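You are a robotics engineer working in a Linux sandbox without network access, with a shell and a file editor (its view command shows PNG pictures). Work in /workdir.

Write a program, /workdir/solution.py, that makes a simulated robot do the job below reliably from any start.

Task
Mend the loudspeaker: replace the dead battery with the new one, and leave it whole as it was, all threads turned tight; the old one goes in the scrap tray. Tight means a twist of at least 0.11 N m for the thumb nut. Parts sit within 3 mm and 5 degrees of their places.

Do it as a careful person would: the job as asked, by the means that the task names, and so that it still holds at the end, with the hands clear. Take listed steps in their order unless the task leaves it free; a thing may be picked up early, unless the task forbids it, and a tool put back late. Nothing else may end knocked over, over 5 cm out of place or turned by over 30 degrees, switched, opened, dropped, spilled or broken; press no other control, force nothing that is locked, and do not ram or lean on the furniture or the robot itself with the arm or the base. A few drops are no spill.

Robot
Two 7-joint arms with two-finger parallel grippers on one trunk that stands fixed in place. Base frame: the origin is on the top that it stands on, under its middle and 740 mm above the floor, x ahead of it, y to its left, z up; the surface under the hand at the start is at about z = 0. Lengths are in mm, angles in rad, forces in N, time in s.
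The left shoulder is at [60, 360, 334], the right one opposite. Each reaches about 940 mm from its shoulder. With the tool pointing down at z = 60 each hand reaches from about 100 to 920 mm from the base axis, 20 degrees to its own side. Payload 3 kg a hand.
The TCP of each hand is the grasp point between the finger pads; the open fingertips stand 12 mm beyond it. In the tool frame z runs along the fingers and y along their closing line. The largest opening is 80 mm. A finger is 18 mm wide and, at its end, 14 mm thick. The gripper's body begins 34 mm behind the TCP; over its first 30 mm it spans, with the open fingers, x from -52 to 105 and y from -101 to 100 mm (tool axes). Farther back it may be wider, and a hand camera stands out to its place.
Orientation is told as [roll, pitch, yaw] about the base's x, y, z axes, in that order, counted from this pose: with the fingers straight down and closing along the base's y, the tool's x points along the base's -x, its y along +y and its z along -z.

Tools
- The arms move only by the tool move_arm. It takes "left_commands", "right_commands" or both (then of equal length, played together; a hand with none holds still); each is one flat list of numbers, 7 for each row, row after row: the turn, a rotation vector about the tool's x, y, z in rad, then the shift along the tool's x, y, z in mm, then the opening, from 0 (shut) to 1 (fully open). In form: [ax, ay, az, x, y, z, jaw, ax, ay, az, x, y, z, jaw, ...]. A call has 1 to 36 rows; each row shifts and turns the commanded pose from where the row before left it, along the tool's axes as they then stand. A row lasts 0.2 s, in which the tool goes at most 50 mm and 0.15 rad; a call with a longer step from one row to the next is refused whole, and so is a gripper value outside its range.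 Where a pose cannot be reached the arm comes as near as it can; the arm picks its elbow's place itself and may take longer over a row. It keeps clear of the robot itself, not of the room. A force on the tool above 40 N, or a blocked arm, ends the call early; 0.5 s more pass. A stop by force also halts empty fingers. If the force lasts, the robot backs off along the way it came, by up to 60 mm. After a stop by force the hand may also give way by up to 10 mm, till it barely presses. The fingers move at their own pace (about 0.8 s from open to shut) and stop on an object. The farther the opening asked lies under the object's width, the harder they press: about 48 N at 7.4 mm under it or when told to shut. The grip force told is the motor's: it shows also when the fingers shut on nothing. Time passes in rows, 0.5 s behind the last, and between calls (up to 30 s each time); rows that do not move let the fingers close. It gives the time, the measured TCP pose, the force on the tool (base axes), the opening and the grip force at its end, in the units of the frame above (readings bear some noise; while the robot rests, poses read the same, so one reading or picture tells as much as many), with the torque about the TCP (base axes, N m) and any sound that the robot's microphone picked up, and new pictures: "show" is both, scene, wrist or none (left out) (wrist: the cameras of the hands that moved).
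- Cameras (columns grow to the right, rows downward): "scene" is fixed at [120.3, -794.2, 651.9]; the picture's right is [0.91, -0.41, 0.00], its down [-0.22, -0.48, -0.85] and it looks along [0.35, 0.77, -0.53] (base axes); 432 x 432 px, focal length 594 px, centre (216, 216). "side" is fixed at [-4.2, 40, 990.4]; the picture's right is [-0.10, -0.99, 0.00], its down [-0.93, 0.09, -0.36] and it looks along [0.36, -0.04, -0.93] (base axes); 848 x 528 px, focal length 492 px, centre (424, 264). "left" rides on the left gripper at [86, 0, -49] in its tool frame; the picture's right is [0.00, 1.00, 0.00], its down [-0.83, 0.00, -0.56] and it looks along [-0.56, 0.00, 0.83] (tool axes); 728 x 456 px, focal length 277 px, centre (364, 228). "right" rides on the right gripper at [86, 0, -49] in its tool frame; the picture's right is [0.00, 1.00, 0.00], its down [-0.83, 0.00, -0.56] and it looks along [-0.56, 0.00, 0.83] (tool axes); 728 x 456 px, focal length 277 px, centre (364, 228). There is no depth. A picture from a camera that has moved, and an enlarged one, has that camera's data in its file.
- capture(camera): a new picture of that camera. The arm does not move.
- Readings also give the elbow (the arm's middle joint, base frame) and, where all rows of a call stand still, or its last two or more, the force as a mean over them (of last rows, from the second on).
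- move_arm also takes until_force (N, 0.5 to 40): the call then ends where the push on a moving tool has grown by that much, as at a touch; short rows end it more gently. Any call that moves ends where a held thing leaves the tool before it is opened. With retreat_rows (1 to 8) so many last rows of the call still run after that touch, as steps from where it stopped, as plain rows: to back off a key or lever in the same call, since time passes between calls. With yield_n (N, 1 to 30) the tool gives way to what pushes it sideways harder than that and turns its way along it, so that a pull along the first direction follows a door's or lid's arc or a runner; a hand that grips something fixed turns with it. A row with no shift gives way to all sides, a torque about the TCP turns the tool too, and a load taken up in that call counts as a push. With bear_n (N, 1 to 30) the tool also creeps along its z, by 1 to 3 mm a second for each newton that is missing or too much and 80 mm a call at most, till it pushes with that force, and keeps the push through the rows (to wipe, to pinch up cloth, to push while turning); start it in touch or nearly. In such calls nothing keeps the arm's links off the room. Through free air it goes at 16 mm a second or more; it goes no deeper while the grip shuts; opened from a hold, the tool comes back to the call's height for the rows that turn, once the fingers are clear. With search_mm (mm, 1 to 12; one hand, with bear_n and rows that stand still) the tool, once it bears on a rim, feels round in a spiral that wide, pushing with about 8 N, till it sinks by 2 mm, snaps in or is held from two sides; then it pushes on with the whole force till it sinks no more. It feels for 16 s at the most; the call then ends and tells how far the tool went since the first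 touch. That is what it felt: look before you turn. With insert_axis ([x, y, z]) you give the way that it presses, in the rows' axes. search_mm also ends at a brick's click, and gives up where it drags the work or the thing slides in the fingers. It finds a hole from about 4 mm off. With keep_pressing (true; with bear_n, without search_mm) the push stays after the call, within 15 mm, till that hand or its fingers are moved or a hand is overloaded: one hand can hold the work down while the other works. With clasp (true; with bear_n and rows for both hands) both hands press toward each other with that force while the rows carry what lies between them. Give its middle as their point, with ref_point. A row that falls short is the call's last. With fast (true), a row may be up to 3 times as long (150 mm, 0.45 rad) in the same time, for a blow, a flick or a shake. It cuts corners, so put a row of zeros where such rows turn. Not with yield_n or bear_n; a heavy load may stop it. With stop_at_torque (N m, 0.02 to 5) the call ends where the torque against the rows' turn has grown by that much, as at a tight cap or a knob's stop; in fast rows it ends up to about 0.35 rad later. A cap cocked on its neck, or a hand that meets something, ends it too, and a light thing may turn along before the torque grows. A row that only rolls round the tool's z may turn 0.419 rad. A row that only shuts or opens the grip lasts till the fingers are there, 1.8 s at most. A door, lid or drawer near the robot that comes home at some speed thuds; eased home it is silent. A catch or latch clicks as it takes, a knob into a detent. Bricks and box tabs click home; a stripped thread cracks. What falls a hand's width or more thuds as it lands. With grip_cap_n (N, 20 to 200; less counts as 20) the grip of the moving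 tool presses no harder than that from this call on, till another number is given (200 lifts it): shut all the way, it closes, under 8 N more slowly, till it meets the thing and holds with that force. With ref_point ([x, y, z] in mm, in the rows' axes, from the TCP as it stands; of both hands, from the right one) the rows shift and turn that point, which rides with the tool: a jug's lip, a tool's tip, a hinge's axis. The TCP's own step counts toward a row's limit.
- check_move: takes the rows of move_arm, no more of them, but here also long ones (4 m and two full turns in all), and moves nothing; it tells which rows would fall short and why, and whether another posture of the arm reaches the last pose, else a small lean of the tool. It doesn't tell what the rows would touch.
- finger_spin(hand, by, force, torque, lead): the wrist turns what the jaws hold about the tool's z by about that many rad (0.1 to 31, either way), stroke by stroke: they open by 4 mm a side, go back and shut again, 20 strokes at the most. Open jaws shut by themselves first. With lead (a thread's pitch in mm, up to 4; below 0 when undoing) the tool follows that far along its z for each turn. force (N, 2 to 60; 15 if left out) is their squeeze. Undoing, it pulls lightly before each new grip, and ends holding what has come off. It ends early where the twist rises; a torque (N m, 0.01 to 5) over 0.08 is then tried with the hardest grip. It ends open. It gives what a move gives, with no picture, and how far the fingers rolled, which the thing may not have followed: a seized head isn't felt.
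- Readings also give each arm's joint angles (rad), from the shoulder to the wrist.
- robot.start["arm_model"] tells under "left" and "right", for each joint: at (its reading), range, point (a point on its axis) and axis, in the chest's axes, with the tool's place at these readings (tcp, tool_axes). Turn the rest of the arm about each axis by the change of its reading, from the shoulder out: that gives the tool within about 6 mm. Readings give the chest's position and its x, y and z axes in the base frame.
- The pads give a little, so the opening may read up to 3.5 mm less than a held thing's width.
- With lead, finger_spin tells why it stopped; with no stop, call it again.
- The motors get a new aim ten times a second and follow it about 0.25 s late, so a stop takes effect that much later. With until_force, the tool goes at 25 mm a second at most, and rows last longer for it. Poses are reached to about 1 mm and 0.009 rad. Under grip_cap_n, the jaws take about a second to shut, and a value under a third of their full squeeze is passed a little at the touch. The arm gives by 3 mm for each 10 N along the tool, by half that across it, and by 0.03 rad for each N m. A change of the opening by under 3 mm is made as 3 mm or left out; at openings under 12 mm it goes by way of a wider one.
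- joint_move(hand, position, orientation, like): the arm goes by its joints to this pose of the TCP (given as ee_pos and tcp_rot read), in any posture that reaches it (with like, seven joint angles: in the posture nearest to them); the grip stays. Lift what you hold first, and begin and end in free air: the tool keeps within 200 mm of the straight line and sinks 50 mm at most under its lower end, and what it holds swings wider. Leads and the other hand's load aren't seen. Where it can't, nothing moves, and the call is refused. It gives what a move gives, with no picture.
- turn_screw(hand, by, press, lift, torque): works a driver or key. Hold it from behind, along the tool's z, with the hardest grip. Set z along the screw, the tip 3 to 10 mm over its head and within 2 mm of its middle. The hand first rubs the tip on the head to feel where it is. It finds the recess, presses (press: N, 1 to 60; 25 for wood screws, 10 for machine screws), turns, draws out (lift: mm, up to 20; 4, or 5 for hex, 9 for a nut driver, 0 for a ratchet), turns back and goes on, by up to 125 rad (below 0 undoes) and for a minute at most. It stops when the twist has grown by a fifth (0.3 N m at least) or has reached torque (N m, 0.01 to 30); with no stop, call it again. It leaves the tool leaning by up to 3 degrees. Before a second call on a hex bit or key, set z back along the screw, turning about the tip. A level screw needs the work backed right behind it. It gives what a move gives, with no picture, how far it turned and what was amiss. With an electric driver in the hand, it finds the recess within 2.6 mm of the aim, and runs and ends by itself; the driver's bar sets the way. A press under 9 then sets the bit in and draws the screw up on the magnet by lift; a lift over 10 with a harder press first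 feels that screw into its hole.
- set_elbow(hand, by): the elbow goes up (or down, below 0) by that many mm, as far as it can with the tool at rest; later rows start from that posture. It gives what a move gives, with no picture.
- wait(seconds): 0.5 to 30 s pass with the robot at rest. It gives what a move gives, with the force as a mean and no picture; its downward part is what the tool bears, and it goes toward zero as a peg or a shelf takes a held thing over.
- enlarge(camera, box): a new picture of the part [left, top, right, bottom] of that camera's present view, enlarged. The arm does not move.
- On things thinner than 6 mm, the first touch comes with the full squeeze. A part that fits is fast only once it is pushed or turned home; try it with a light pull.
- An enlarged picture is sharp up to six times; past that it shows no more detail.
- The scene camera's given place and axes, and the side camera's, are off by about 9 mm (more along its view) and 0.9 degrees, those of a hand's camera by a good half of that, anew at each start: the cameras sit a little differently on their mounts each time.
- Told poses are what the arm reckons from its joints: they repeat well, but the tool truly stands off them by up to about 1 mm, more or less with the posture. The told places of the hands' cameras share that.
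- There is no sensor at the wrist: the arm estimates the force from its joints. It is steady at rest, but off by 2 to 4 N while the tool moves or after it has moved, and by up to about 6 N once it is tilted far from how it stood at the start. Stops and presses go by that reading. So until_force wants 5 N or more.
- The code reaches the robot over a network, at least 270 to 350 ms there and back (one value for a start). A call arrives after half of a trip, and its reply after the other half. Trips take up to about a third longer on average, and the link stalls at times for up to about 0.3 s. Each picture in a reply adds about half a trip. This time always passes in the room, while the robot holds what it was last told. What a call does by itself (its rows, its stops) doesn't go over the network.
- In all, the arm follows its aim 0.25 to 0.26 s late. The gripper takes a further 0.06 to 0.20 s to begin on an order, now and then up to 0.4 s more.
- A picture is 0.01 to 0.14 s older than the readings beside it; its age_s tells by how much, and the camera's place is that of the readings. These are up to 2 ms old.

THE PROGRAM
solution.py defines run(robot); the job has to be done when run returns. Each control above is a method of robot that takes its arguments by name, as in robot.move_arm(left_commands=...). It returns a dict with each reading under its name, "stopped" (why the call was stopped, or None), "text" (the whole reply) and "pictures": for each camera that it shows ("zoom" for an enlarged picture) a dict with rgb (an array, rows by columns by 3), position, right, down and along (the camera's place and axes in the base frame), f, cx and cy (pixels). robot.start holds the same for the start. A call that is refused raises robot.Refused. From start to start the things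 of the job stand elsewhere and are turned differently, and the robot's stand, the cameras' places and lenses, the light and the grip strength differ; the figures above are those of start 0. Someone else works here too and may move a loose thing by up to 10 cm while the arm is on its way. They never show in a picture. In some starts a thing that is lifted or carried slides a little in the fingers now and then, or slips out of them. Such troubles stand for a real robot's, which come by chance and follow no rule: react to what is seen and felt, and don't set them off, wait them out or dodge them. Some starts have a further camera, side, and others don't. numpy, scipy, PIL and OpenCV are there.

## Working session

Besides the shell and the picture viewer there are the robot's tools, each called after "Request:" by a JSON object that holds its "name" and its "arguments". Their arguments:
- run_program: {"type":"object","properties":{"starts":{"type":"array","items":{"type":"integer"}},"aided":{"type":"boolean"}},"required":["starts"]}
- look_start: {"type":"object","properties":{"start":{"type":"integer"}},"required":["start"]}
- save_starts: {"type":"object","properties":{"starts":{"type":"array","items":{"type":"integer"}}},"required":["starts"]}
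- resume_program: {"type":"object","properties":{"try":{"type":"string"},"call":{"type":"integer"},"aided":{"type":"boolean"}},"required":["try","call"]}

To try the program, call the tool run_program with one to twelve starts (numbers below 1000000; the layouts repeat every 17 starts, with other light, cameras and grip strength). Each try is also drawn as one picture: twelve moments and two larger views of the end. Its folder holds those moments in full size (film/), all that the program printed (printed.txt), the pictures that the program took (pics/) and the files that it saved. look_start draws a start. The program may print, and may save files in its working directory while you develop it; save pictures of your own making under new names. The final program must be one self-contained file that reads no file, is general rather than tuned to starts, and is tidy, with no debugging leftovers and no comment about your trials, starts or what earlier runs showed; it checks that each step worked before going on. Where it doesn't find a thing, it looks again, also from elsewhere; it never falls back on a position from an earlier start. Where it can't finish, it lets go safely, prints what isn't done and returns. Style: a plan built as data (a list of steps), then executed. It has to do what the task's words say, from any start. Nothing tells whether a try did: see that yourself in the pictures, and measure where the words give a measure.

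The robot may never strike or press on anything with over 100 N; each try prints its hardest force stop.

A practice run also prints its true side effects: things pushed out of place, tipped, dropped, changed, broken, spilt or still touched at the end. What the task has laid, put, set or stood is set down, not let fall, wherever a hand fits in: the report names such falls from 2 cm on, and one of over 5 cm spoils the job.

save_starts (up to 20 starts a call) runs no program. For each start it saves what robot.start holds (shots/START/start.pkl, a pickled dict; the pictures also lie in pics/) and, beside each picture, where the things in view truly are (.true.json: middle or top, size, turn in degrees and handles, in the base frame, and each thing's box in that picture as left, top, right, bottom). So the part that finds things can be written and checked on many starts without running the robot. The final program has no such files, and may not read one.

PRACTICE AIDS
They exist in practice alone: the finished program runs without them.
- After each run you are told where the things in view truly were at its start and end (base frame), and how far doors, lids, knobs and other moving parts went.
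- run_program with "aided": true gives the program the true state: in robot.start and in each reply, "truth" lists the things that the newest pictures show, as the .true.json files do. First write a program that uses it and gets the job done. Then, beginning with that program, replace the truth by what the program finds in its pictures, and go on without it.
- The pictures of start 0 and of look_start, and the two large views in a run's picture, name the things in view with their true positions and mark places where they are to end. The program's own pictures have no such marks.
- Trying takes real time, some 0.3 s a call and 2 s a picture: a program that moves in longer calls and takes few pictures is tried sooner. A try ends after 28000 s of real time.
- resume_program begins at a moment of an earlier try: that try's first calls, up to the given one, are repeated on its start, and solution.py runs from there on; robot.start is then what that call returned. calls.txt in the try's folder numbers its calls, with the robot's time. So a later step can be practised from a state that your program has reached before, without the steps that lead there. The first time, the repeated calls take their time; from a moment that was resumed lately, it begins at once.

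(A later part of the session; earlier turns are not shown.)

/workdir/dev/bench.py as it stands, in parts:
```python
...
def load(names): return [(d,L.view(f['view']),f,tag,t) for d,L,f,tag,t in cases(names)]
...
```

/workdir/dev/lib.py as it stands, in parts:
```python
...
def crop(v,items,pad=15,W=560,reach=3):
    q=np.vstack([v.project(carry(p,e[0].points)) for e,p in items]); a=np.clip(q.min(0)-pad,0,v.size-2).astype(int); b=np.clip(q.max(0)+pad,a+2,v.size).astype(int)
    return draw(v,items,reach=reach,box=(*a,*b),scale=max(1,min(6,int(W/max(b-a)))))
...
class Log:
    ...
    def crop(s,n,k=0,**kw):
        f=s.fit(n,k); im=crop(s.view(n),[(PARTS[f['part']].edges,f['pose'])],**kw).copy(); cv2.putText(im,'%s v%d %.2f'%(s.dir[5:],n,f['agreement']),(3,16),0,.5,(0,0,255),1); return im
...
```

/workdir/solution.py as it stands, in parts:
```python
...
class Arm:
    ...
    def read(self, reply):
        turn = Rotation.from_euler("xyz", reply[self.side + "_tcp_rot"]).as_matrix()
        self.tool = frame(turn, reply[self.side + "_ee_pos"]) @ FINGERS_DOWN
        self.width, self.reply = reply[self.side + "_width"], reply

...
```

```bash
cd /workdir && sed -n 1210,1582p solution.py
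```

```text
            helper.go(helper.roll(helper.aim, -np.sign(angle) * QUARTER) + helper.line(raised(level, 200), level))
            self.move(arm.line(arm.aim, lying @ inverse(self.hold), 5), until_force=12)
            helper.go([level], 0)
            if abs(helper.width - arm.width) > 4:
                raise Setback(f"the left hand missed the {part.name}")
            self.let_go()
            self.astray = (part, upright)
            self.look_from(raised(upright @ grip.pose, LOOK_HEIGHT), FULLY_OPEN)
            helper.go(helper.roll(level, angle))
            self.grasp(part, refine([self.look()], part, upright, (4, 4, .01, .02, .02, .05))[0], grip)
            self.astray = None
        finally:
            back = flat(y=40) @ helper.aim
            helper.go([helper.aim, *helper.line(helper.aim, back, 20), *helper.line(back, raised(back, 200))], FULLY_OPEN)
            helper.swing(PARKED, PARKED_POSTURE)
        arm.untwist()

    def recover(self):
        """Finds the part that has gone astray and, unless it is scrap, brings it to lie upright on the table."""
        part, bench = self.astray[0], self.bench
        self.locate(*self.astray)
        if part in bench.loose and part is not DEAD_CELL:
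            self.set_right(part)

    def set_right(self, part):
        """Takes a loose part as it lies and sets it down upright, in several stages if need be."""
        for _ in range(5):
            if lies_flat(self.bench.loose[part]):
                return
            grip = self.inspect(part, to_fit=side_of(self.bench.loose[part]) > 0)
            self.grasp(part, self.bench.loose[part], grip)
            if grip.side and grip.suits and part not in NUTS:
                self.turn_over()
            self.lay_aside()
        raise Setback(f"the {part.name} could not be set upright")

    def fetch(self, part):
        """Takes a loose part in a grip that suits the speaker, by way of a better place if need be."""
        for _ in range(3):
            grip = self.inspect(part, to_fit=True)
            if not lies_flat(self.bench.loose[part]):
                self.set_right(part)
                continue
            place = self.bench.loose[part]
            self.grasp(part, place, grip)
            if grip.suits:
                return
            self.cramped.append(place)
            self.lay_aside()
        raise Setback(f"the {part.name} could not be gripped the right way")


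# ---------------------------------------------------------------- the steps

STROKE, NUT_OPENING = 4.6, 27.0
TIGHT = .18  # N m; the task asks for 0.11 at least
ATTEMPTS = 12


def fold_away(hand, _):
    """Lifts both hands clear of the bench and parks the left one."""
    for arm in (hand.helper, hand.arm):
        top = flat(-30, 0, max(380 - arm.aim[2, 3], 0)) @ arm.aim
        onward = arm.line(top, flat(120, 40, -60) @ PARKED) if arm is hand.helper else []
        arm.go(arm.line(arm.aim, top) + onward, FULLY_OPEN)
    hand.helper.swing(PARKED, PARKED_POSTURE)


def find_speaker(hand):
    """Gives a picture that shows the closed speaker, and its cover's pose."""
    for x, y, yaw in [(300, -20, QUARTER), (300, 150, QUARTER), (330, 80, 0), (300, -200, QUARTER)]:
        view = hand.look_down(x, y, yaw, 380)
        hand.eye.learn_table(view)
        for cover in search(view, COVER, COVER.seat[2, 3]):
            return view, cover @ flat(yaw=math.pi * (wrap(yaw_of(cover)) > 0))
    raise Setback("the speaker is nowhere to be seen")


def map_bench(hand, _):
    """Finds the speaker, calibrates the camera on it, and maps what stands round it."""
    arm, bench = hand.arm, hand.bench
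    overview, cover = find_speaker(hand)
    poses = [cover @ hand_pose(x, 0, 116, yaw) for x, yaw in ((0, math.pi), (0, -QUARTER), (0, QUARTER), (70, QUARTER))]
    close_views = [hand.look_from(poses[0])] + [hand.look(arm.line(arm.aim, pose)) for pose in poses[1:]]
    cover = hand.eye.calibrate(close_views + [overview], cover)
    if cover is None:
        raise Setback("the pictures of the speaker do not agree")
    bench.speaker = levelled(cover, 0)
    x, y = cover[:2, 3]
    views = [hand.look_down(x, y - 40, 0, 380), hand.look_from(hand_pose(x + 200, y - 100, 380, math.pi)), overview]
    for part in (TRAY, NEW_CELL):
        any(bench.spot(view, part) for view in views)
    bench.ground = carve(views, bench.things())


def take_out(hand, part):
    """Grips a part that sits in the speaker."""
    hand.grasp(part, hand.inspect_speaker(part), part.grips[0])


def unclip(hand):
    """Pulls the cover off while its side pressure holds the shell against the jig's rim."""
    arm, sideways = hand.arm, hand.bench.speaker[:3, 1]
    start = arm.aim
    for lean in (8, 11, 14):
        leaning = flat(*lean * sideways) @ start
        hand.move(arm.line(arm.aim, leaning, 2))
        for lift in range(2, 12):
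            hand.move([raised(leaning, lift)])
            if arm.heard("pop"):
                hand.move(arm.line(arm.aim, raised(start, lift)))
                return
            if arm.tool[2, 3] > start[2, 3] + 4:
                break
        hand.move(arm.line(arm.aim, start, 3))
    hand.let_go()
    hand.bench.stack.append(COVER)
    raise Setback("the cover did not come off")


def nut_grip(hand, nut, height, angle):
    """The hand's pose at the start of a stroke by that angle."""
    stud = hand.bench.speaker @ nut.seat
    return hand_pose(*stud[:2, 3], height + nut.grips[0].pose[2, 3], hand.arm.middle_yaw(stud) - angle / 2)


def wind_back(hand, grip):
    """Opens the fingers round a nut and turns them to the start of a stroke."""
    arm = hand.arm
    hand.move([*arm.roll(arm.aim, arm.yaw(grip) - arm.yaw(arm.aim)), grip], NUT_OPENING)
    arm.settle()


def stroke(hand, nut, height, angle, **options):
    """Takes a new grip on a nut with its underside at that height and turns it by the angle (above 0: off).

    Gives how far it turned."""
    arm, grip = hand.arm, nut_grip(hand, nut, height, angle)
    wind_back(hand, grip)
    rise = np.clip(height + angle * THREAD_LEAD, nut.seat[2, 3], NUT_ON_STUD) - height
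    hand.feel(arm.roll(grip, angle, rise), 0, **options)
    if abs(arm.width - 16.7) > 3:
        hand.move([arm.aim], NUT_OPENING)
        raise hand.lose(nut, hand.bench.place_of(nut), "is not on its stud")
    return abs(arm.yaw(arm.tool) - arm.yaw(grip))


def plate_height(view, bench, nut):
    plate = refine([view], PLATE, bench.place_of(PLATE), (2, 2, 3, .02, .04, .02))[0]
    return (plate @ flat(nut.seat[0, 3], 0, PLATE.size[2]))[2, 3]


def unscrew(hand, nut):
    """Turns a nut till it lifts off without the speaker."""
    arm, bench = hand.arm, hand.bench
    hand.inspect_speaker(PLATE)
    stud, turned = bench.place_of(nut), 0.0
    grip = nut_grip(hand, nut, stud[2, 3], STROKE)
    hand.look_from(raised(grip, 30), NUT_OPENING)
    hand.move(arm.line(arm.aim, grip, 5), until_force=12)
    while turned < 2 * THREAD_TURN:
        turned += stroke(hand, nut, min(stud[2, 3] + turned * THREAD_LEAD, NUT_ON_STUD), STROKE)
        if turned > THREAD_TURN + 2:
            before, after = hand.look(), hand.look([raised(arm.aim, 3.5)])
            if plate_height(after, bench, nut) - plate_height(before, bench, nut) < 1.5:
                resting = refine([before], nut, levelled(stud, NUT_ON_STUD))[0]
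                return hand.take_up(after, nut, after.tool @ inverse(before.tool) @ resting)
            hand.move([raised(arm.aim, -3.5)])
    raise Setback(f"the {nut.name} did not come off")


def remove(hand, part):
    """Takes a part off the speaker and lays it on the table."""
    if part not in hand.bench.stack:
        hand.inspect(part)
        return
    if part in NUTS:
        unscrew(hand, part)
    else:
        take_out(hand, part)
    if part is COVER:
        unclip(hand)
    hand.lay_aside()


def check_tray(bench, view):
    tray, agreement = refine([view], TRAY, bench.loose[TRAY], reaches=(30, 14, 8))
    if agreement < .4 or apart(tray, bench.loose[TRAY]) > 8:
        del bench.loose[TRAY]
        raise Setback("the scrap tray has been moved")


def in_tray(bench, part, pose):
    corners = carry(inverse(bench.loose[TRAY]) @ pose, body_of(part.size))
    return np.all(np.abs(corners[:, :2]) < np.array(TRAY.size[:2]) / 2 + 2) and corners[:, 2].min() < TRAY_FLOOR + 4


def scrap(hand, part):
    """Lays a part in the scrap tray."""
    arm, bench = hand.arm, hand.bench
    if TRAY not in bench.loose:
        hand.find(TRAY)
    if part in bench.stack:
        take_out(hand, part)
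    elif in_tray(bench, part, bench.loose[part]):
        return bench.forget(part)
    else:
        grip = hand.inspect(part)
        hand.grasp(part, bench.loose[part], grip)
    target = hand.place_in_tray()
    check_tray(bench, hand.look_from(raised(target, 70) @ inverse(hand.hold)))
    if hand.lower(target, 30) > 6:
        raise Setback(f"the {part.name} did not reach the tray's floor")
    rest = hand.resting()
    left = levelled(hand.let_go(), TRAY_FLOOR) @ rest
    view = hand.look(arm.line(arm.aim, raised(arm.aim, 90)))
    left, agreement = refine([view], part, left, reaches=(30, 14, 6))
    if agreement < .5 or not in_tray(bench, part, left):
        raise hand.lose(part, left, "does not lie in the tray")


def bring(hand, part):
    """Measures the speaker's place, then fetches the part that comes next."""
    hand.inspect_speaker(PLATE if PLATE in hand.bench.stack else SHELL)
    hand.fetch(part)


def insert(hand, part, target, snug=1.5, allowed=1.5):
    """Lowers the held part into the speaker, feeling round for the way in if it stands on an edge."""
    arm = hand.arm
    if hand.lower(target, max(part.entry - target[2, 3], 0) + hand.slide_room() + 2) > snug:
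        hand.feel([arm.aim] * 2, bear_n=8, search_mm=4)
        hand.feel(arm.line(arm.aim, raised(arm.aim, -hand.height_above(target) - 4), 2), until_force=8)
    gap = hand.height_above(target)
    if not -2.5 < gap < allowed:
        if part in NUTS and gap < 0:  # upside down, a nut slides over the stud without taking its thread
            hand.hold = part.look_alikes(hand.hold)[2]
        hand.lay_aside()
        raise hand.lose(part, hand.bench.place_of(part), "did not go into its place")


def leave(hand, part):
    """Lets go of a part in the speaker and checks that it sits there."""
    pose = hand.let_go()
    hand.bench.stack.append(part)
    try:
        hand.inspect_speaker(part)
    except Setback:
        raise hand.lose(part, pose, "does not sit in its place") from None


def fit(hand, part):
    """Lays a part in its place in the speaker."""
    bring(hand, part)
    insert(hand, part, hand.bench.speaker @ part.seat)
    leave(hand, part)


def tighten(hand, nut):
    """Runs a nut nearly down its stud in long strokes, then spins it till it is tight. Gives whether it is."""
    left = THREAD_TURN
    for _ in range(20):
        if left < 2.5:
            break
        height = NUT_ON_STUD - (THREAD_TURN - left) * THREAD_LEAD
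        left -= stroke(hand, nut, height, -min(STROKE, left - 1.5), stop_at_torque=.3)
    for _ in range(4):
        wind_back(hand, nut_grip(hand, nut, nut.seat[2, 3] + .3, -4))
        if hand.arm.spin(5, TIGHT):
            return True
    return False


def screw_on(hand, nut):
    """Sets a nut on its stud and turns it tight."""
    arm, bench = hand.arm, hand.bench
    if nut in bench.stack:
        unscrew(hand, nut)
        hand.lay_aside()
    bring(hand, nut)
    grip = nut_grip(hand, nut, NUT_ON_STUD, -STROKE)
    insert(hand, nut, flat(*grip[:2, 3], NUT_ON_STUD, yaw_of(grip @ hand.hold)), 1.2, 2.5)
    hand.let_go()
    bench.stack.append(nut)
    tight = tighten(hand, nut)
    hand.move([arm.aim, *arm.line(arm.aim, raised(arm.aim, 30), 15)], NUT_OPENING)
    if not tight:
        unscrew(hand, nut)
        hand.hold = nut.look_alikes(hand.hold)[2]
        raise Setback(f"the {nut.name} does not get tight, so it is taken to be upside down")


def push_home(hand):
    """Pushes straight down, harder step by step, till there is a snap. Gives whether it came."""
    arm = hand.arm
    for depth in (6, *[1.5] * 12):
        x, y, push = arm.reply["right_wrist_force"]
        if push > 34:
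            break
        hand.feel([flat(.1 * x, .1 * y, -depth) @ arm.aim] * 2)
        if arm.heard("snap"):
            return True
    return False


def clip_on(hand, cover):
    """Sets the cover on the shell and pushes it home."""
    bring(hand, cover)
    insert(hand, cover, hand.bench.speaker @ cover.seat, 2.5, 2.5)
    if not (hand.arm.heard("snap") or push_home(hand)):
        raise Setback("the cover did not snap in")
    hand.let_go()
    hand.bench.stack.append(cover)


def stand_back(hand, _):
    hand.inspect_speaker(COVER)
    hand.survey()


Step = namedtuple("Step", "aim action part")
PLAN = [
    Step("lift the hands clear", fold_away, None),
    Step("find the speaker and map the bench", map_bench, None),
    Step("take off the cover", remove, COVER),
    *[Step(f"unscrew the {nut.name}", remove, nut) for nut in NUTS],
    Step("take out the driver plate", remove, PLATE),
    Step("take out the board", remove, BOARD),
    Step("put the dead battery in the scrap tray", scrap, DEAD_CELL),
    Step("put in the new battery", fit, NEW_CELL),
    Step("put back the board", fit, BOARD),
    Step("put back the driver plate", fit, PLATE),
    *[Step(f"screw the {nut.name} tight", screw_on, nut) for nut in NUTS],
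    Step("clip the cover on", clip_on, COVER),
    Step("check the speaker and stand back", stand_back, None),
]


def carry_out(step, hand):
    """Tries a step till it has worked, each time with an empty hand. Gives whether it did."""
    for _ in range(ATTEMPTS):
        try:
            if hand.held:
                hand.lay_aside()
            if step.part:
                hand.survey()
            if hand.astray:
                hand.recover()
            step.action(hand, step.part)
            return True
        except Exception as trouble:  # a setback, a refused call or anything unforeseen
            print(f"While trying to {step.aim}: {trouble}.")
    return False


def withdraw(hand):
    """Sets down what the hand holds, opens it and lifts it clear, as far as each of these can be done."""
    arm = hand.arm
    for action in (lambda: hand.held and hand.lay_aside(),
                   lambda: hand.held and hand.feel(arm.line(arm.aim, raised(arm.aim, -arm.aim[2, 3])), until_force=8),
                   hand.let_go, lambda: arm.go(arm.line(arm.aim, raised(arm.aim, max(300 - arm.aim[2, 3], 0))))):
            action()


def run(robot):
    hand = Hand(robot)
    for number, step in enumerate(PLAN):
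        if not carry_out(step, hand):
            withdraw(hand)
            print("Not done: " + "; ".join(rest.aim for rest in PLAN[number:]) + ".")
            return
    print("The loudspeaker is mended.")
```

Request:
{"name": "run_program", "arguments": {"starts": [164,165,166,167,168,1014,2027,3041,4055,5069,6083,7097]}}

```text
start 164: the program ran to its end; ended at 829 s after 225 calls; force stops 0; side effects: none; picture: runs/087_start164/film.png
truly, at the start (base frame, mm): new battery middle [398.0, 24.0, 5.0], turned -154.0 degrees; grille cover middle [318.0, 130.0, 40.0], turned -90.0 degrees; scrap tray top [297.0, -107.0, 4.0], turned 101.0 degrees; leaflet middle [571.0, 18.0, 133.0], turned -86.0 degrees; power bank sleeve middle [468.0, -325.0, 41.0], turned -90.0 degrees; scrap tray middle [297.0, -107.0, 12.0], turned -79.0 degrees; speaker back shell middle [318.0, 130.0, 28.0], turned -90.0 degrees; upper cell spacer middle [403.0, -390.0, 12.0], turned -90.0 degrees; round cell middle [258.0, -280.0, 36.0], turned -90.0 degrees
truly, at the end (base frame, mm): new battery middle [318.0, 130.0, 23.0], turned -90.0 degrees; grille cover middle [318.0, 130.0, 40.0], turned -90.0 degrees; dead battery middle [297.0, -105.0, 9.0], turned -79.0 degrees; scrap tray top [297.0, -107.0, 4.0], turned 101.0 degrees; leaflet middle [571.0, 18.0, 133.0], turned -86.0 degrees; speaker back shell middle [318.0, 130.0, 28.0], turned -90.0 degrees; scrap tray middle [297.0, -107.0, 12.0], turned -79.0 degrees
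While trying to take off the cover: the cover slipped out of the fingers.
While trying to take out the driver plate: the driver plate slipped out of the fingers.
The loudspeaker is mended.

start 165: the program ran to its end; ended at 941 s after 252 calls; force stops 0; side effects: none; picture: runs/087_start165/film.png
truly, at the start (base frame, mm): new battery middle [181.0, 147.0, 5.0], turned -159.0 degrees; grille cover middle [318.0, 180.0, 40.0], turned -90.0 degrees; scrap tray top [273.0, -94.0, 4.0], turned -172.0 degrees; leaflet middle [512.0, 181.0, 133.0], turned -98.0 degrees; power bank sleeve middle [468.0, -275.0, 41.0], turned -90.0 degrees; scrap tray middle [273.0, -94.0, 12.0], turned 8.0 degrees; speaker back shell middle [318.0, 180.0, 28.0], turned -90.0 degrees; round cell middle [258.0, -230.0, 36.0], turned -90.0 degrees
truly, at the end (base frame, mm): new battery middle [319.0, 180.0, 23.0], turned -89.0 degrees; grille cover middle [318.0, 180.0, 40.0], turned -90.0 degrees; dead battery middle [275.0, -97.0, 9.0], turned -52.0 degrees; scrap tray top [273.0, -94.0, 4.0], turned -172.0 degrees; leaflet middle [512.0, 181.0, 133.0], turned -98.0 degrees; speaker back shell middle [318.0, 180.0, 28.0], turned -90.0 degrees; scrap tray middle [273.0, -94.0, 12.0], turned 8.0 degrees
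While trying to put in the new battery: the new battery slipped out of the fingers.
While trying to put in the new battery: the new battery slipped out of the fingers.
The loudspeaker is mended.

start 166: the program ran to its end; ended at 752 s after 211 calls; force stops 0; side effects: none; picture: runs/087_start166/film.png
truly, at the start (base frame, mm): new battery middle [270.0, -116.0, 5.0], turned -110.0 degrees; grille cover middle [318.0, 130.0, 40.0], turned -90.0 degrees; scrap tray top [431.0, -50.0, 4.0], turned 74.0 degrees; power bank sleeve middle [468.0, -325.0, 41.0], turned -90.0 degrees; leaflet middle [625.0, 15.0, 133.0], turned -89.0 degrees; scrap tray middle [431.0, -50.0, 12.0], turned -106.0 degrees; upper cell spacer middle [403.0, -390.0, 12.0], turned -90.0 degrees; round cell middle [258.0, -280.0, 36.0], turned -90.0 degrees; round cell middle [258.0, -314.0, 36.0], turned -90.0 degrees; lower cell spacer middle [338.0, -390.0, 7.0], turned -90.0 degrees; round cell middle [258.0, -348.0, 36.0], turned -90.0 degrees; round cell middle [258.0, -382.0, 36.0], turned -90.0 degrees; round cell middle [258.0, -416.0, 36.0], turned -90.0 degrees; usb module middle [408.0, -505.0, 6.0], turned -90.0 degrees; speaker back shell middle [318.0, 130.0, 28.0], turned -90.0 degrees; round cell middle [258.0, -450.0, 36.0], turned -90.0 degrees
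truly, at the end (base frame, mm): new battery middle [318.0, 129.0, 23.0], turned -90.0 degrees; grille cover middle [318.0, 130.0, 40.0], turned -90.0 degrees; dead battery middle [432.0, -49.0, 9.0], turned -165.0 degrees; scrap tray top [431.0, -50.0, 4.0], turned 74.0 degrees; speaker back shell middle [318.0, 130.0, 28.0], turned -90.0 degrees; scrap tray middle [431.0, -50.0, 12.0], turned -106.0 degrees; leaflet middle [625.0, 15.0, 133.0], turned -89.0 degrees
The loudspeaker is mended.

start 167: the program ran to its end; ended at 775 s after 212 calls; force stops 0; side effects: none; picture: runs/087_start167/film.png
truly, at the start (base frame, mm): new battery middle [154.0, -5.0, 5.0], turned 170.0 degrees; grille cover middle [268.0, 80.0, 40.0], turned -90.0 degrees; scrap tray top [327.0, -200.0, 4.0], turned 121.0 degrees; leaflet middle [500.0, 153.0, 133.0], turned -69.0 degrees; power bank sleeve middle [418.0, -375.0, 41.0], turned -90.0 degrees; leaflet middle [587.0, -640.0, 133.0], turned -90.0 degrees; upper cell spacer middle [353.0, -440.0, 12.0], turned -90.0 degrees; scrap tray middle [327.0, -200.0, 12.0], turned -59.0 degrees
truly, at the end (base frame, mm): new battery middle [267.0, 80.0, 23.0], turned -90.0 degrees; grille cover middle [268.0, 80.0, 40.0], turned -90.0 degrees; dead battery middle [329.0, -201.0, 9.0], turned -89.0 degrees; scrap tray top [327.0, -200.0, 4.0], turned 121.0 degrees; speaker back shell middle [268.0, 80.0, 28.0], turned -90.0 degrees; leaflet middle [500.0, 153.0, 133.0], turned -69.0 degrees; scrap tray middle [327.0, -200.0, 12.0], turned -59.0 degrees
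The loudspeaker is mended.

start 168: the program ran to its end; ended at 771 s after 215 calls; force stops 0; side effects: none; picture: runs/087_start168/film.png
truly, at the start (base frame, mm): new battery middle [242.0, 40.0, 5.0], turned -98.0 degrees; grille cover middle [318.0, 130.0, 40.0], turned -90.0 degrees; scrap tray top [217.0, -89.0, 4.0], turned 121.0 degrees; leaflet middle [536.0, 142.0, 133.0], turned -80.0 degrees; power bank sleeve middle [468.0, -325.0, 41.0], turned -90.0 degrees; speaker back shell middle [318.0, 130.0, 28.0], turned -90.0 degrees
truly, at the end (base frame, mm): new battery middle [318.0, 129.0, 23.0], turned -89.0 degrees; grille cover middle [318.0, 130.0, 40.0], turned -90.0 degrees; dead battery middle [217.0, -87.0, 9.0], turned -89.0 degrees; scrap tray top [217.0, -89.0, 4.0], turned 121.0 degrees; leaflet middle [536.0, 142.0, 133.0], turned -80.0 degrees; speaker back shell middle [318.0, 130.0, 28.0], turned -90.0 degrees; scrap tray middle [217.0, -89.0, 12.0], turned -59.0 degrees
While trying to unscrew the right nut: the right nut slipped out of the fingers.
The loudspeaker is mended.

start 1014: the program ran to its end; ended at 747 s after 211 calls; force stops 0; side effects: none; picture: runs/087_start1014/film.png
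truly, at the start (base frame, mm): new battery middle [398.0, 24.0, 5.0], turned -154.0 degrees; grille cover middle [318.0, 130.0, 40.0], turned -90.0 degrees; scrap tray top [297.0, -107.0, 4.0], turned 101.0 degrees; leaflet middle [571.0, 18.0, 133.0], turned -86.0 degrees; power bank sleeve middle [468.0, -325.0, 41.0], turned -90.0 degrees; upper cell spacer middle [403.0, -390.0, 12.0], turned -90.0 degrees; scrap tray middle [297.0, -107.0, 12.0], turned -79.0 degrees; speaker back shell middle [318.0, 130.0, 28.0], turned -90.0 degrees; lower cell spacer middle [338.0, -390.0, 7.0], turned -90.0 degrees; round cell middle [258.0, -280.0, 36.0], turned -90.0 degrees; round cell middle [258.0, -314.0, 36.0], turned -90.0 degrees; round cell middle [258.0, -348.0, 36.0], turned -90.0 degrees; leaflet middle [637.0, -590.0, 133.0], turned -90.0 degrees
truly, at the end (base frame, mm): new battery middle [318.0, 129.0, 23.0], turned -90.0 degrees; grille cover middle [318.0, 130.0, 40.0], turned -90.0 degrees; dead battery middle [299.0, -104.0, 9.0], turned -79.0 degrees; scrap tray top [297.0, -107.0, 4.0], turned 101.0 degrees; leaflet middle [571.0, 18.0, 133.0], turned -86.0 degrees; speaker back shell middle [318.0, 130.0, 28.0], turned -90.0 degrees; scrap tray middle [297.0, -107.0, 12.0], turned -79.0 degrees
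The loudspeaker is mended.

start 2027: the program ran to its end; ended at 755 s after 210 calls; force stops 0; side effects: none; picture: runs/087_start2027/film.png
truly, at the start (base frame, mm): new battery middle [405.0, -39.0, 5.0], turned -126.0 degrees; grille cover middle [318.0, 130.0, 40.0], turned -90.0 degrees; scrap tray top [258.0, -100.0, 4.0], turned 55.0 degrees; leaflet middle [576.0, 37.0, 133.0], turned -83.0 degrees; power bank sleeve middle [468.0, -325.0, 41.0], turned -90.0 degrees; upper cell spacer middle [403.0, -390.0, 12.0], turned -90.0 degrees; speaker back shell middle [318.0, 130.0, 28.0], turned -90.0 degrees; lower cell spacer middle [338.0, -390.0, 7.0], turned -90.0 degrees
truly, at the end (base frame, mm): new battery middle [318.0, 129.0, 23.0], turned -90.0 degrees; grille cover middle [318.0, 130.0, 40.0], turned -90.0 degrees; dead battery middle [260.0, -99.0, 9.0], turned -94.0 degrees; scrap tray top [258.0, -100.0, 4.0], turned 55.0 degrees; leaflet middle [576.0, 37.0, 133.0], turned -83.0 degrees; speaker back shell middle [318.0, 130.0, 28.0], turned -90.0 degrees; scrap tray middle [258.0, -100.0, 12.0], turned -125.0 degrees
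The loudspeaker is mended.

start 3041: the program ran to its end; ended at 729 s after 210 calls; force stops 0; side effects: none; picture: runs/087_start3041/film.png
truly, at the start (base frame, mm): new battery middle [242.0, 40.0, 5.0], turned -98.0 degrees; grille cover middle [318.0, 130.0, 40.0], turned -90.0 degrees; scrap tray top [217.0, -89.0, 4.0], turned 121.0 degrees; leaflet middle [536.0, 142.0, 133.0], turned -80.0 degrees; speaker back shell middle [318.0, 130.0, 28.0], turned -90.0 degrees; power bank sleeve middle [468.0, -325.0, 41.0], turned -90.0 degrees
truly, at the end (base frame, mm): new battery middle [318.0, 130.0, 23.0], turned -91.0 degrees; grille cover middle [318.0, 130.0, 40.0], turned -90.0 degrees; dead battery middle [219.0, -88.0, 9.0], turned -89.0 degrees; scrap tray top [217.0, -89.0, 4.0], turned 121.0 degrees; leaflet middle [536.0, 142.0, 133.0], turned -80.0 degrees; speaker back shell middle [318.0, 130.0, 28.0], turned -90.0 degrees; scrap tray middle [217.0, -89.0, 12.0], turned -59.0 degrees
The loudspeaker is mended.

start 4055: the program ran to its end; ended at 775 s after 218 calls; force stops 0; side effects: none; picture: runs/087_start4055/film.png
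truly, at the start (base frame, mm): new battery middle [414.0, 163.0, 5.0], turned 44.0 degrees; grille cover middle [318.0, 130.0, 40.0], turned -90.0 degrees; scrap tray top [429.0, -93.0, 4.0], turned 168.0 degrees; leaflet middle [570.0, 249.0, 133.0], turned -87.0 degrees; scrap tray middle [429.0, -93.0, 12.0], turned -12.0 degrees; power bank sleeve middle [468.0, -325.0, 41.0], turned -90.0 degrees; speaker back shell middle [318.0, 130.0, 28.0], turned -90.0 degrees
truly, at the end (base frame, mm): new battery middle [318.0, 130.0, 23.0], turned -90.0 degrees; grille cover middle [318.0, 130.0, 40.0], turned -90.0 degrees; dead battery middle [430.0, -91.0, 9.0], turned -102.0 degrees; scrap tray top [429.0, -93.0, 4.0], turned 168.0 degrees; speaker back shell middle [318.0, 130.0, 28.0], turned -90.0 degrees; scrap tray middle [429.0, -93.0, 12.0], turned -12.0 degrees; leaflet middle [570.0, 249.0, 133.0], turned -87.0 degrees
The loudspeaker is mended.

start 5069: the program ran to its end; ended at 734 s after 207 calls; force stops 0; side effects: none; picture: runs/087_start5069/film.png
truly, at the start (base frame, mm): new battery middle [352.0, -41.0, 5.0], turned -27.0 degrees; grille cover middle [318.0, 130.0, 40.0], turned -90.0 degrees; scrap tray top [374.0, -181.0, 4.0], turned 103.0 degrees; leaflet middle [583.0, 198.0, 133.0], turned -93.0 degrees; power bank sleeve middle [468.0, -325.0, 41.0], turned -90.0 degrees; scrap tray middle [374.0, -181.0, 12.0], turned -77.0 degrees; upper cell spacer middle [403.0, -390.0, 12.0], turned -90.0 degrees; lower cell spacer middle [338.0, -390.0, 7.0], turned -90.0 degrees; usb module middle [408.0, -505.0, 6.0], turned -90.0 degrees
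truly, at the end (base frame, mm): new battery middle [318.0, 130.0, 23.0], turned -90.0 degrees; grille cover middle [318.0, 130.0, 40.0], turned -90.0 degrees; dead battery middle [376.0, -184.0, 9.0], turned 164.0 degrees; scrap tray top [374.0, -181.0, 4.0], turned 103.0 degrees; speaker back shell middle [318.0, 130.0, 28.0], turned -90.0 degrees; leaflet middle [583.0, 198.0, 133.0], turned -93.0 degrees; scrap tray middle [374.0, -181.0, 12.0], turned -77.0 degrees
The loudspeaker is mended.

start 6083: the program ran to its end; ended at 902 s after 253 calls; force stops 0; side effects: none; picture: runs/087_start6083/film.png
truly, at the start (base frame, mm): new battery middle [154.0, -5.0, 5.0], turned 170.0 degrees; grille cover middle [268.0, 80.0, 40.0], turned -90.0 degrees; scrap tray top [327.0, -200.0, 4.0], turned 121.0 degrees; leaflet middle [500.0, 153.0, 133.0], turned -69.0 degrees; power bank sleeve middle [418.0, -375.0, 41.0], turned -90.0 degrees; scrap tray middle [327.0, -200.0, 12.0], turned -59.0 degrees; speaker back shell middle [268.0, 80.0, 28.0], turned -90.0 degrees; upper cell spacer middle [353.0, -440.0, 12.0], turned -90.0 degrees
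truly, at the end (base frame, mm): new battery middle [268.0, 79.0, 23.0], turned -89.0 degrees; grille cover middle [268.0, 80.0, 40.0], turned -90.0 degrees; dead battery middle [329.0, -201.0, 9.0], turned -89.0 degrees; scrap tray top [327.0, -200.0, 4.0], turned 121.0 degrees; speaker back shell middle [268.0, 80.0, 28.0], turned -90.0 degrees; leaflet middle [500.0, 153.0, 133.0], turned -69.0 degrees; scrap tray middle [327.0, -200.0, 12.0], turned -59.0 degrees
While trying to put in the new battery: the new battery slipped out of the fingers.
The loudspeaker is mended.

start 7097: the program ran to its end; ended at 740 s after 205 calls; force stops 0; side effects: none; picture: runs/087_start7097/film.png
truly, at the start (base frame, mm): new battery middle [226.0, 200.0, 5.0], turned 66.0 degrees; grille cover middle [318.0, 30.0, 40.0], turned -90.0 degrees; scrap tray top [381.0, -281.0, 4.0], turned 93.0 degrees; leaflet middle [523.0, 59.0, 133.0], turned -88.0 degrees; power bank sleeve middle [468.0, -425.0, 41.0], turned -90.0 degrees; scrap tray middle [381.0, -281.0, 12.0], turned -87.0 degrees
truly, at the end (base frame, mm): new battery middle [318.0, 30.0, 23.0], turned -90.0 degrees; grille cover middle [318.0, 30.0, 40.0], turned -90.0 degrees; dead battery middle [384.0, -284.0, 9.0], turned -87.0 degrees; scrap tray top [381.0, -281.0, 4.0], turned 93.0 degrees; leaflet middle [523.0, 59.0, 133.0], turned -88.0 degrees; speaker back shell middle [318.0, 30.0, 28.0], turned -90.0 degrees; scrap tray middle [381.0, -281.0, 12.0], turned -87.0 degrees
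The loudspeaker is mended.
```

```bash
cd /workdir && ls runs/087_start164/pics | tail -8 && grep -n "finger_spin" runs/087_start164/calls.txt && cat runs/087_start164/pics/$(ls runs/087_start164/pics | grep json | tail -1) | head -c 600
```

```text
264_right.json
264_right.png
265_right.json
265_right.png
273_right.json
273_right.png
274_right.json
274_right.png
181:181 673.3 s finger_spin
209:209 786.2 s finger_spin
{"position": [337.0, -35.2, 431.1], "right": [-1.0, 0.0014, -0.0008], "down": [0.001, 0.9557, 0.2943], "along": [0.0011, 0.2943, -0.9557], "f": 277.4, "cx": 364.0, "cy": 228.0, "age_s": 0.028}
```

```bash
cd /workdir && python3 -c "
from PIL import Image, ImageDraw
W,H=480,300
im=Image.new('RGB',(W*3,H*4))
for k,s in enumerate([164,165,166,167,168,1014,2027,3041,4055,5069,6083,7097]):
    f=Image.open(f'runs/087_start{s}/film.png').convert('RGB')
    c=f.crop((640,600,1280,1000)).resize((W,H))
    ImageDraw.Draw(c).text((4,4),str(s),fill=(255,0,0))
    im.paste(c,((k%3)*W,(k//3)*H))
im.save('v/end087.png')
"
```

```text
(no output)
```

View /workdir/v/end087.png

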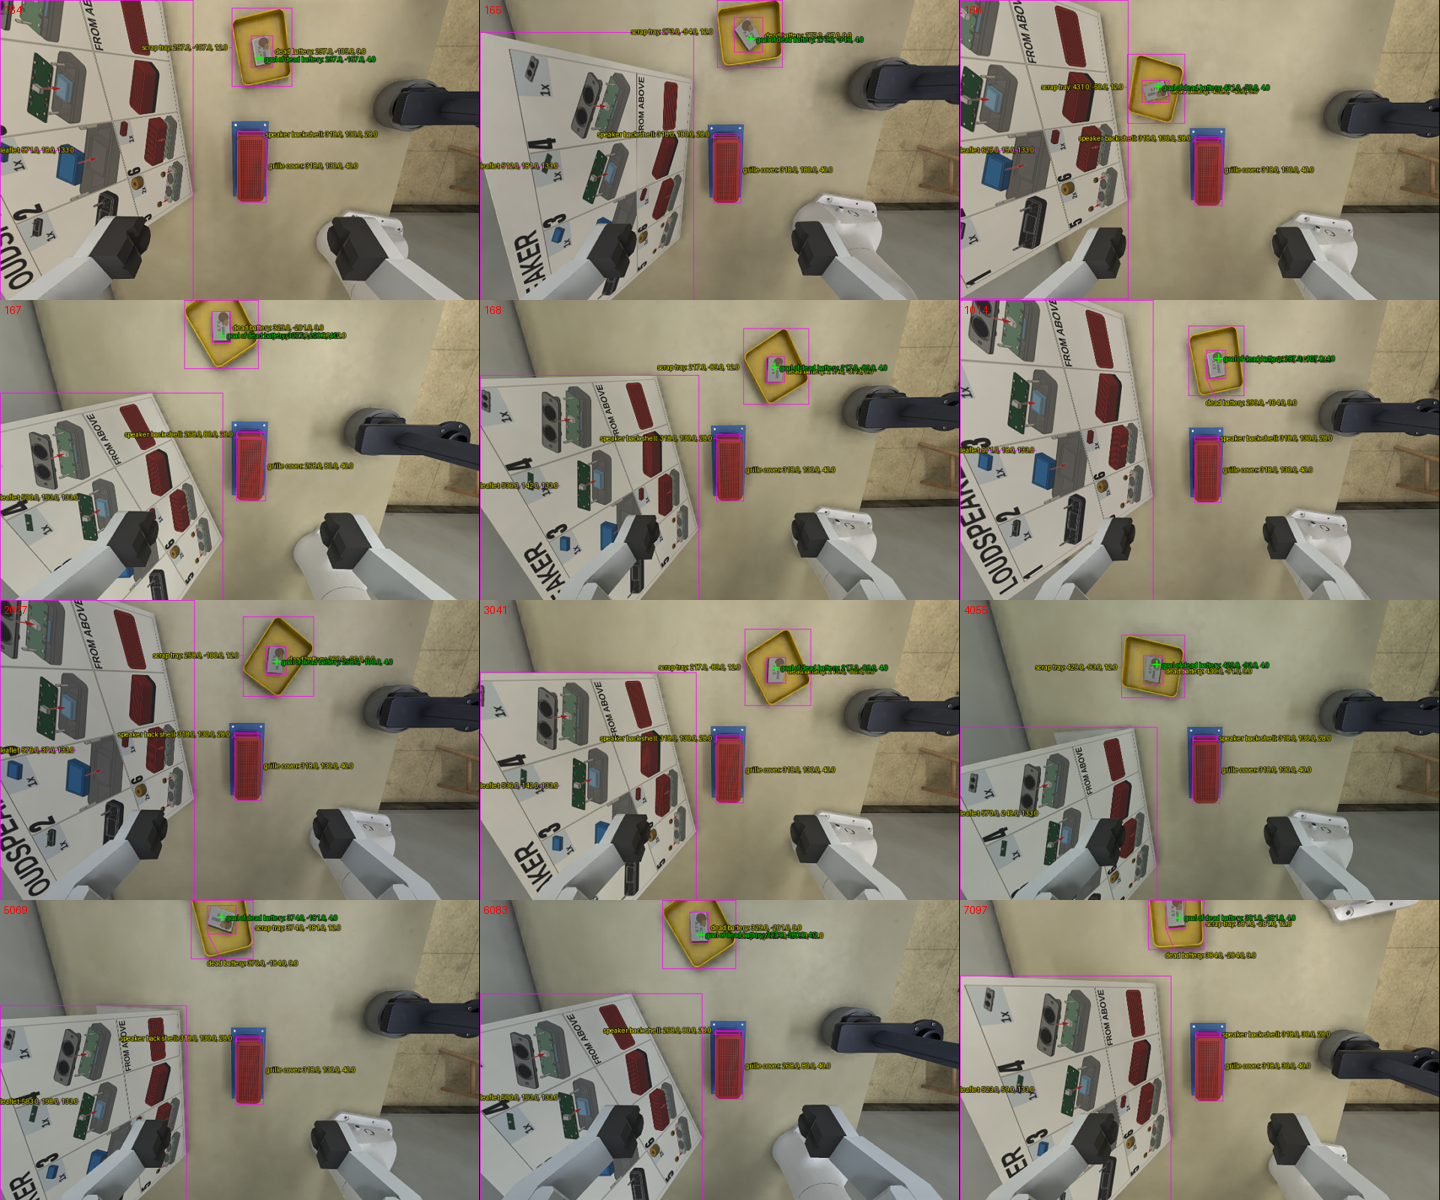

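```bash
cd /workdir && cat > dev/inside.py <<'E'
import glob, json, re
from PIL import Image, ImageDraw
runs = sorted(glob.glob('runs/086_start*') + glob.glob('runs/087_start*'), key=lambda r: int(r.split('start')[1]))
W, H = 240, 300
im = Image.new('RGB', (W * 6, H * 4))
for k, r in enumerate(runs):
    files = sorted(glob.glob(r + '/pics/*_right.json'))
    pick = [f for f in files if 158.5 < json.load(open(f))['position'][2] < 163][-1]
    c = Image.open(pick[:-4] + 'png').convert('RGB').crop((264, 70, 464, 320)).resize((W, H), Image.LANCZOS)
    spins = len(re.findall('finger_spin', open(r + '/calls.txt').read()))
    ImageDraw.Draw(c).text((4, 4), f"{r.split('start')[1]} spins {spins}", fill=(255, 0, 0))
    im.paste(c, ((k % 6) * W, (k // 6) * H))
    print(r, spins, end='; ')
im.save('v/inside.png')
E
python3 dev/inside.py; cmp solution.py runs/087_start7097/solution.py && cmp solution.py runs/086_start152/solution.py && echo same; cat runs/08[67]_start*/printed.txt | grep -c slipped; grep -l slipped runs/08[67]_start*/printed.txt | wc -l; grep -l "no hold" runs/08[67]_start*/printed.txt | wc -l
```

```text
runs/086_start152 2; runs/086_start153 2; runs/086_start154 2; runs/086_start155 2; runs/086_start156 2; runs/086_start157 2; runs/086_start158 2; runs/086_start159 2; runs/086_start160 2; runs/086_start161 2; runs/086_start162 2; runs/086_start163 2; runs/087_start164 2; runs/087_start165 2; runs/087_start166 2; runs/087_start167 2; runs/087_start168 2; runs/087_start1014 2; runs/087_start2027 2; runs/087_start3041 2; runs/087_start4055 2; runs/087_start5069 2; runs/087_start6083 2; runs/087_start7097 2; same
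18
11
2
```

View /workdir/v/inside.png

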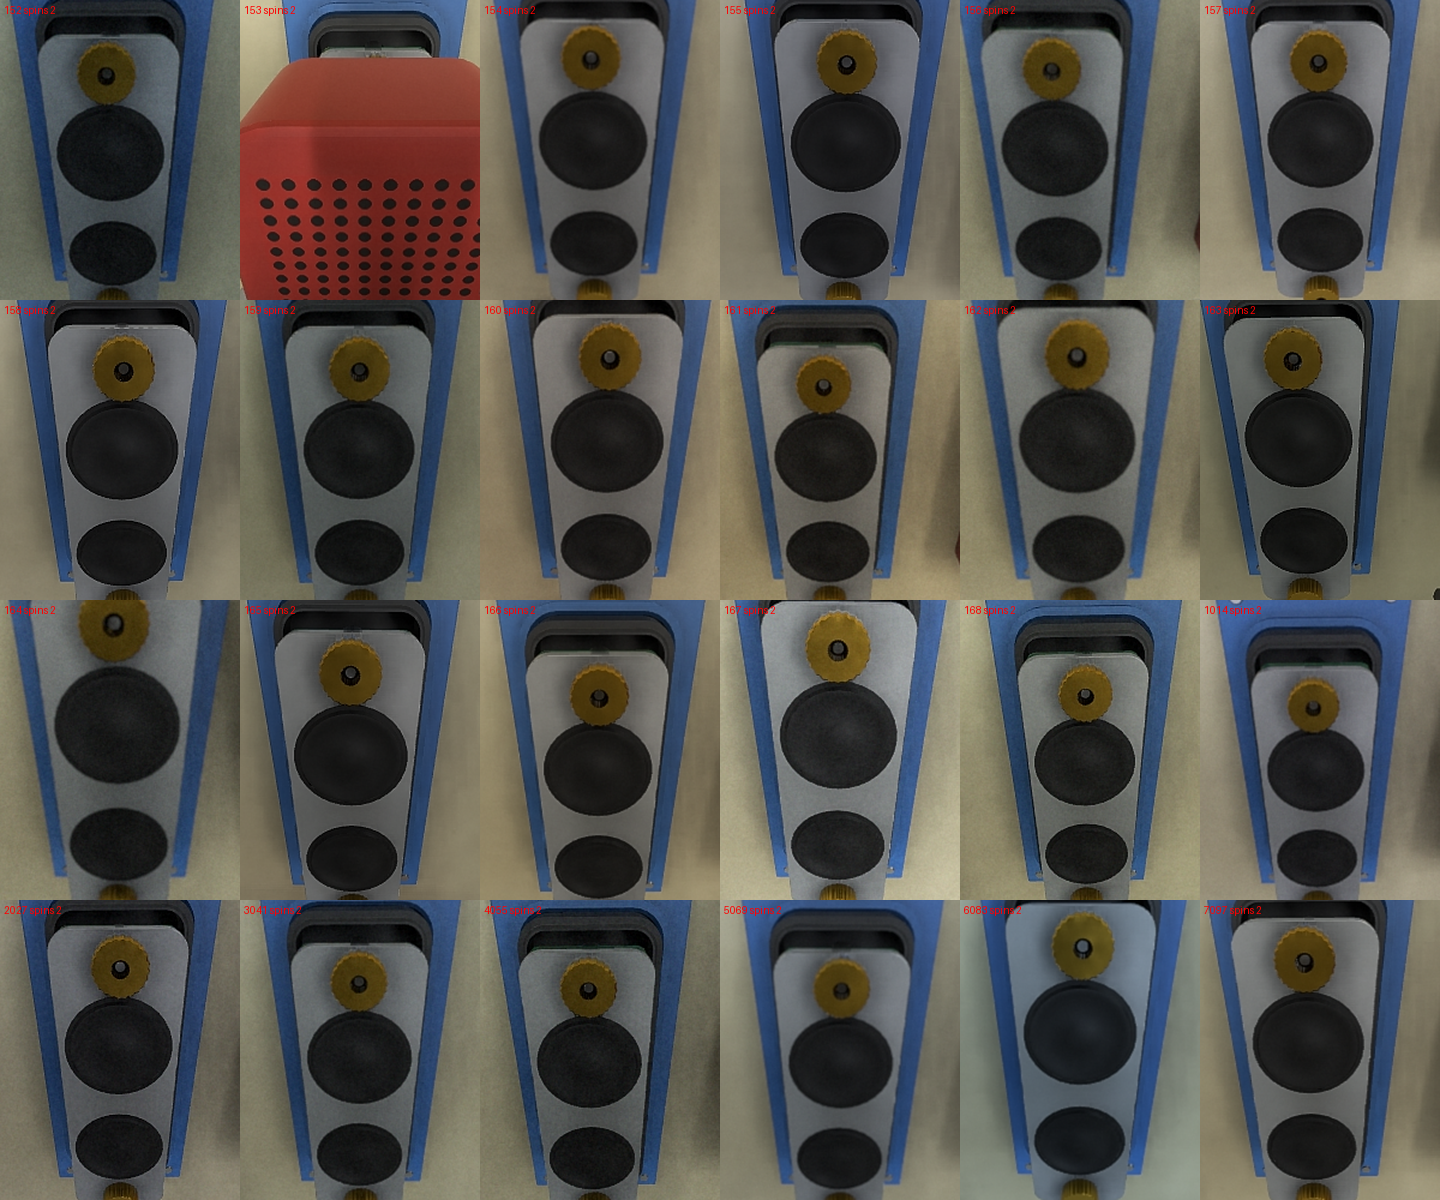

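```bash
cd /workdir && python3 -c "
import glob, json
from PIL import Image
f=[f for f in sorted(glob.glob('runs/086_start153/pics/*_right.json')) if 158.5<json.load(open(f))['position'][2]<163]
print(f[-3:])
Image.open(f[-2][:-4]+'png').save('v/in153.png')
"; python3 -m py_compile solution.py && grep -n "open(\|pickle\|import os" solution.py
```

```text
['runs/086_start153/pics/183_right.json', 'runs/086_start153/pics/186_right.json', 'runs/086_start153/pics/276_right.json']
```

View /workdir/v/in153.png

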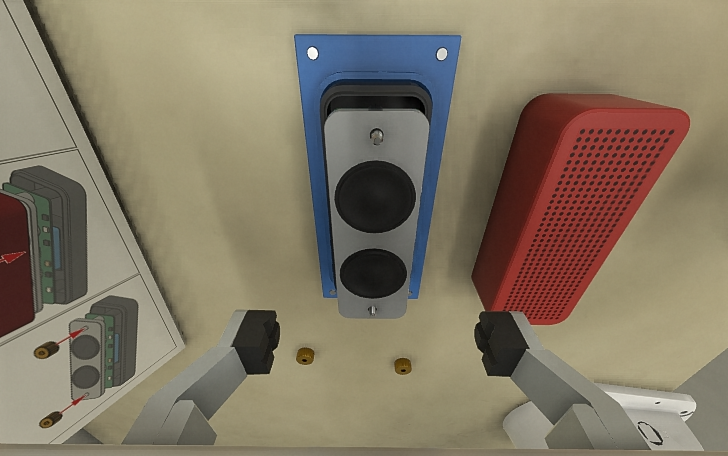

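```bash
cd /workdir && python3 -c "
import glob, json
from PIL import Image
fs=sorted(glob.glob('runs/086_start153/pics/*_right.json'))
for f in fs[-12:]: print(f[-14:], json.load(open(f))['position'])
f=[f for f in fs if 155<json.load(open(f))['position'][2]<166 and abs(json.load(open(f))['position'][0]-318)<12]
print(f[-3:])
Image.open(f[-2][:-4]+'png').save('v/in153b.png')
"
```

```text
240_right.json [293.4, 143.3, 123.9]
241_right.json [317.4, -54.4, 158.4]
242_right.json [219.1, 99.9, 121.0]
244_right.json [217.9, 99.9, 60.0]
245_right.json [364.9, 159.8, 128.2]
270_right.json [338.3, -132.0, 429.6]
272_right.json [317.4, -54.7, 158.0]
273_right.json [205.2, -49.4, 132.4]
275_right.json [204.5, -48.9, 72.2]
276_right.json [318.6, -53.9, 162.7]
283_right.json [318.1, -54.5, 151.9]
284_right.json [337.0, -132.0, 429.6]
['runs/086_start153/pics/241_right.json', 'runs/086_start153/pics/272_right.json', 'runs/086_start153/pics/276_right.json']
```

View /workdir/v/in153b.png

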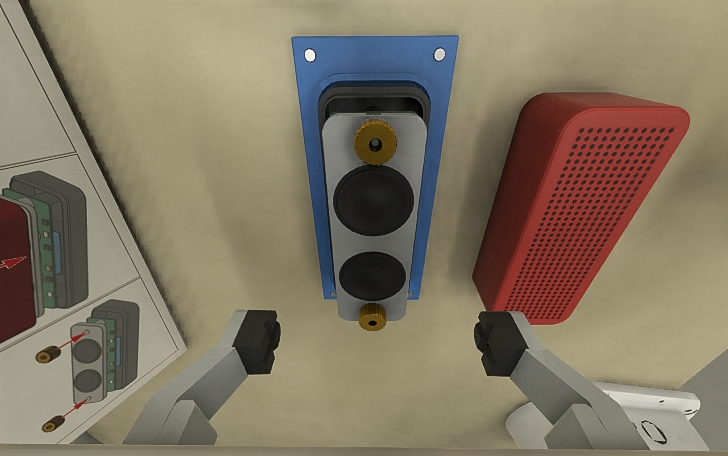

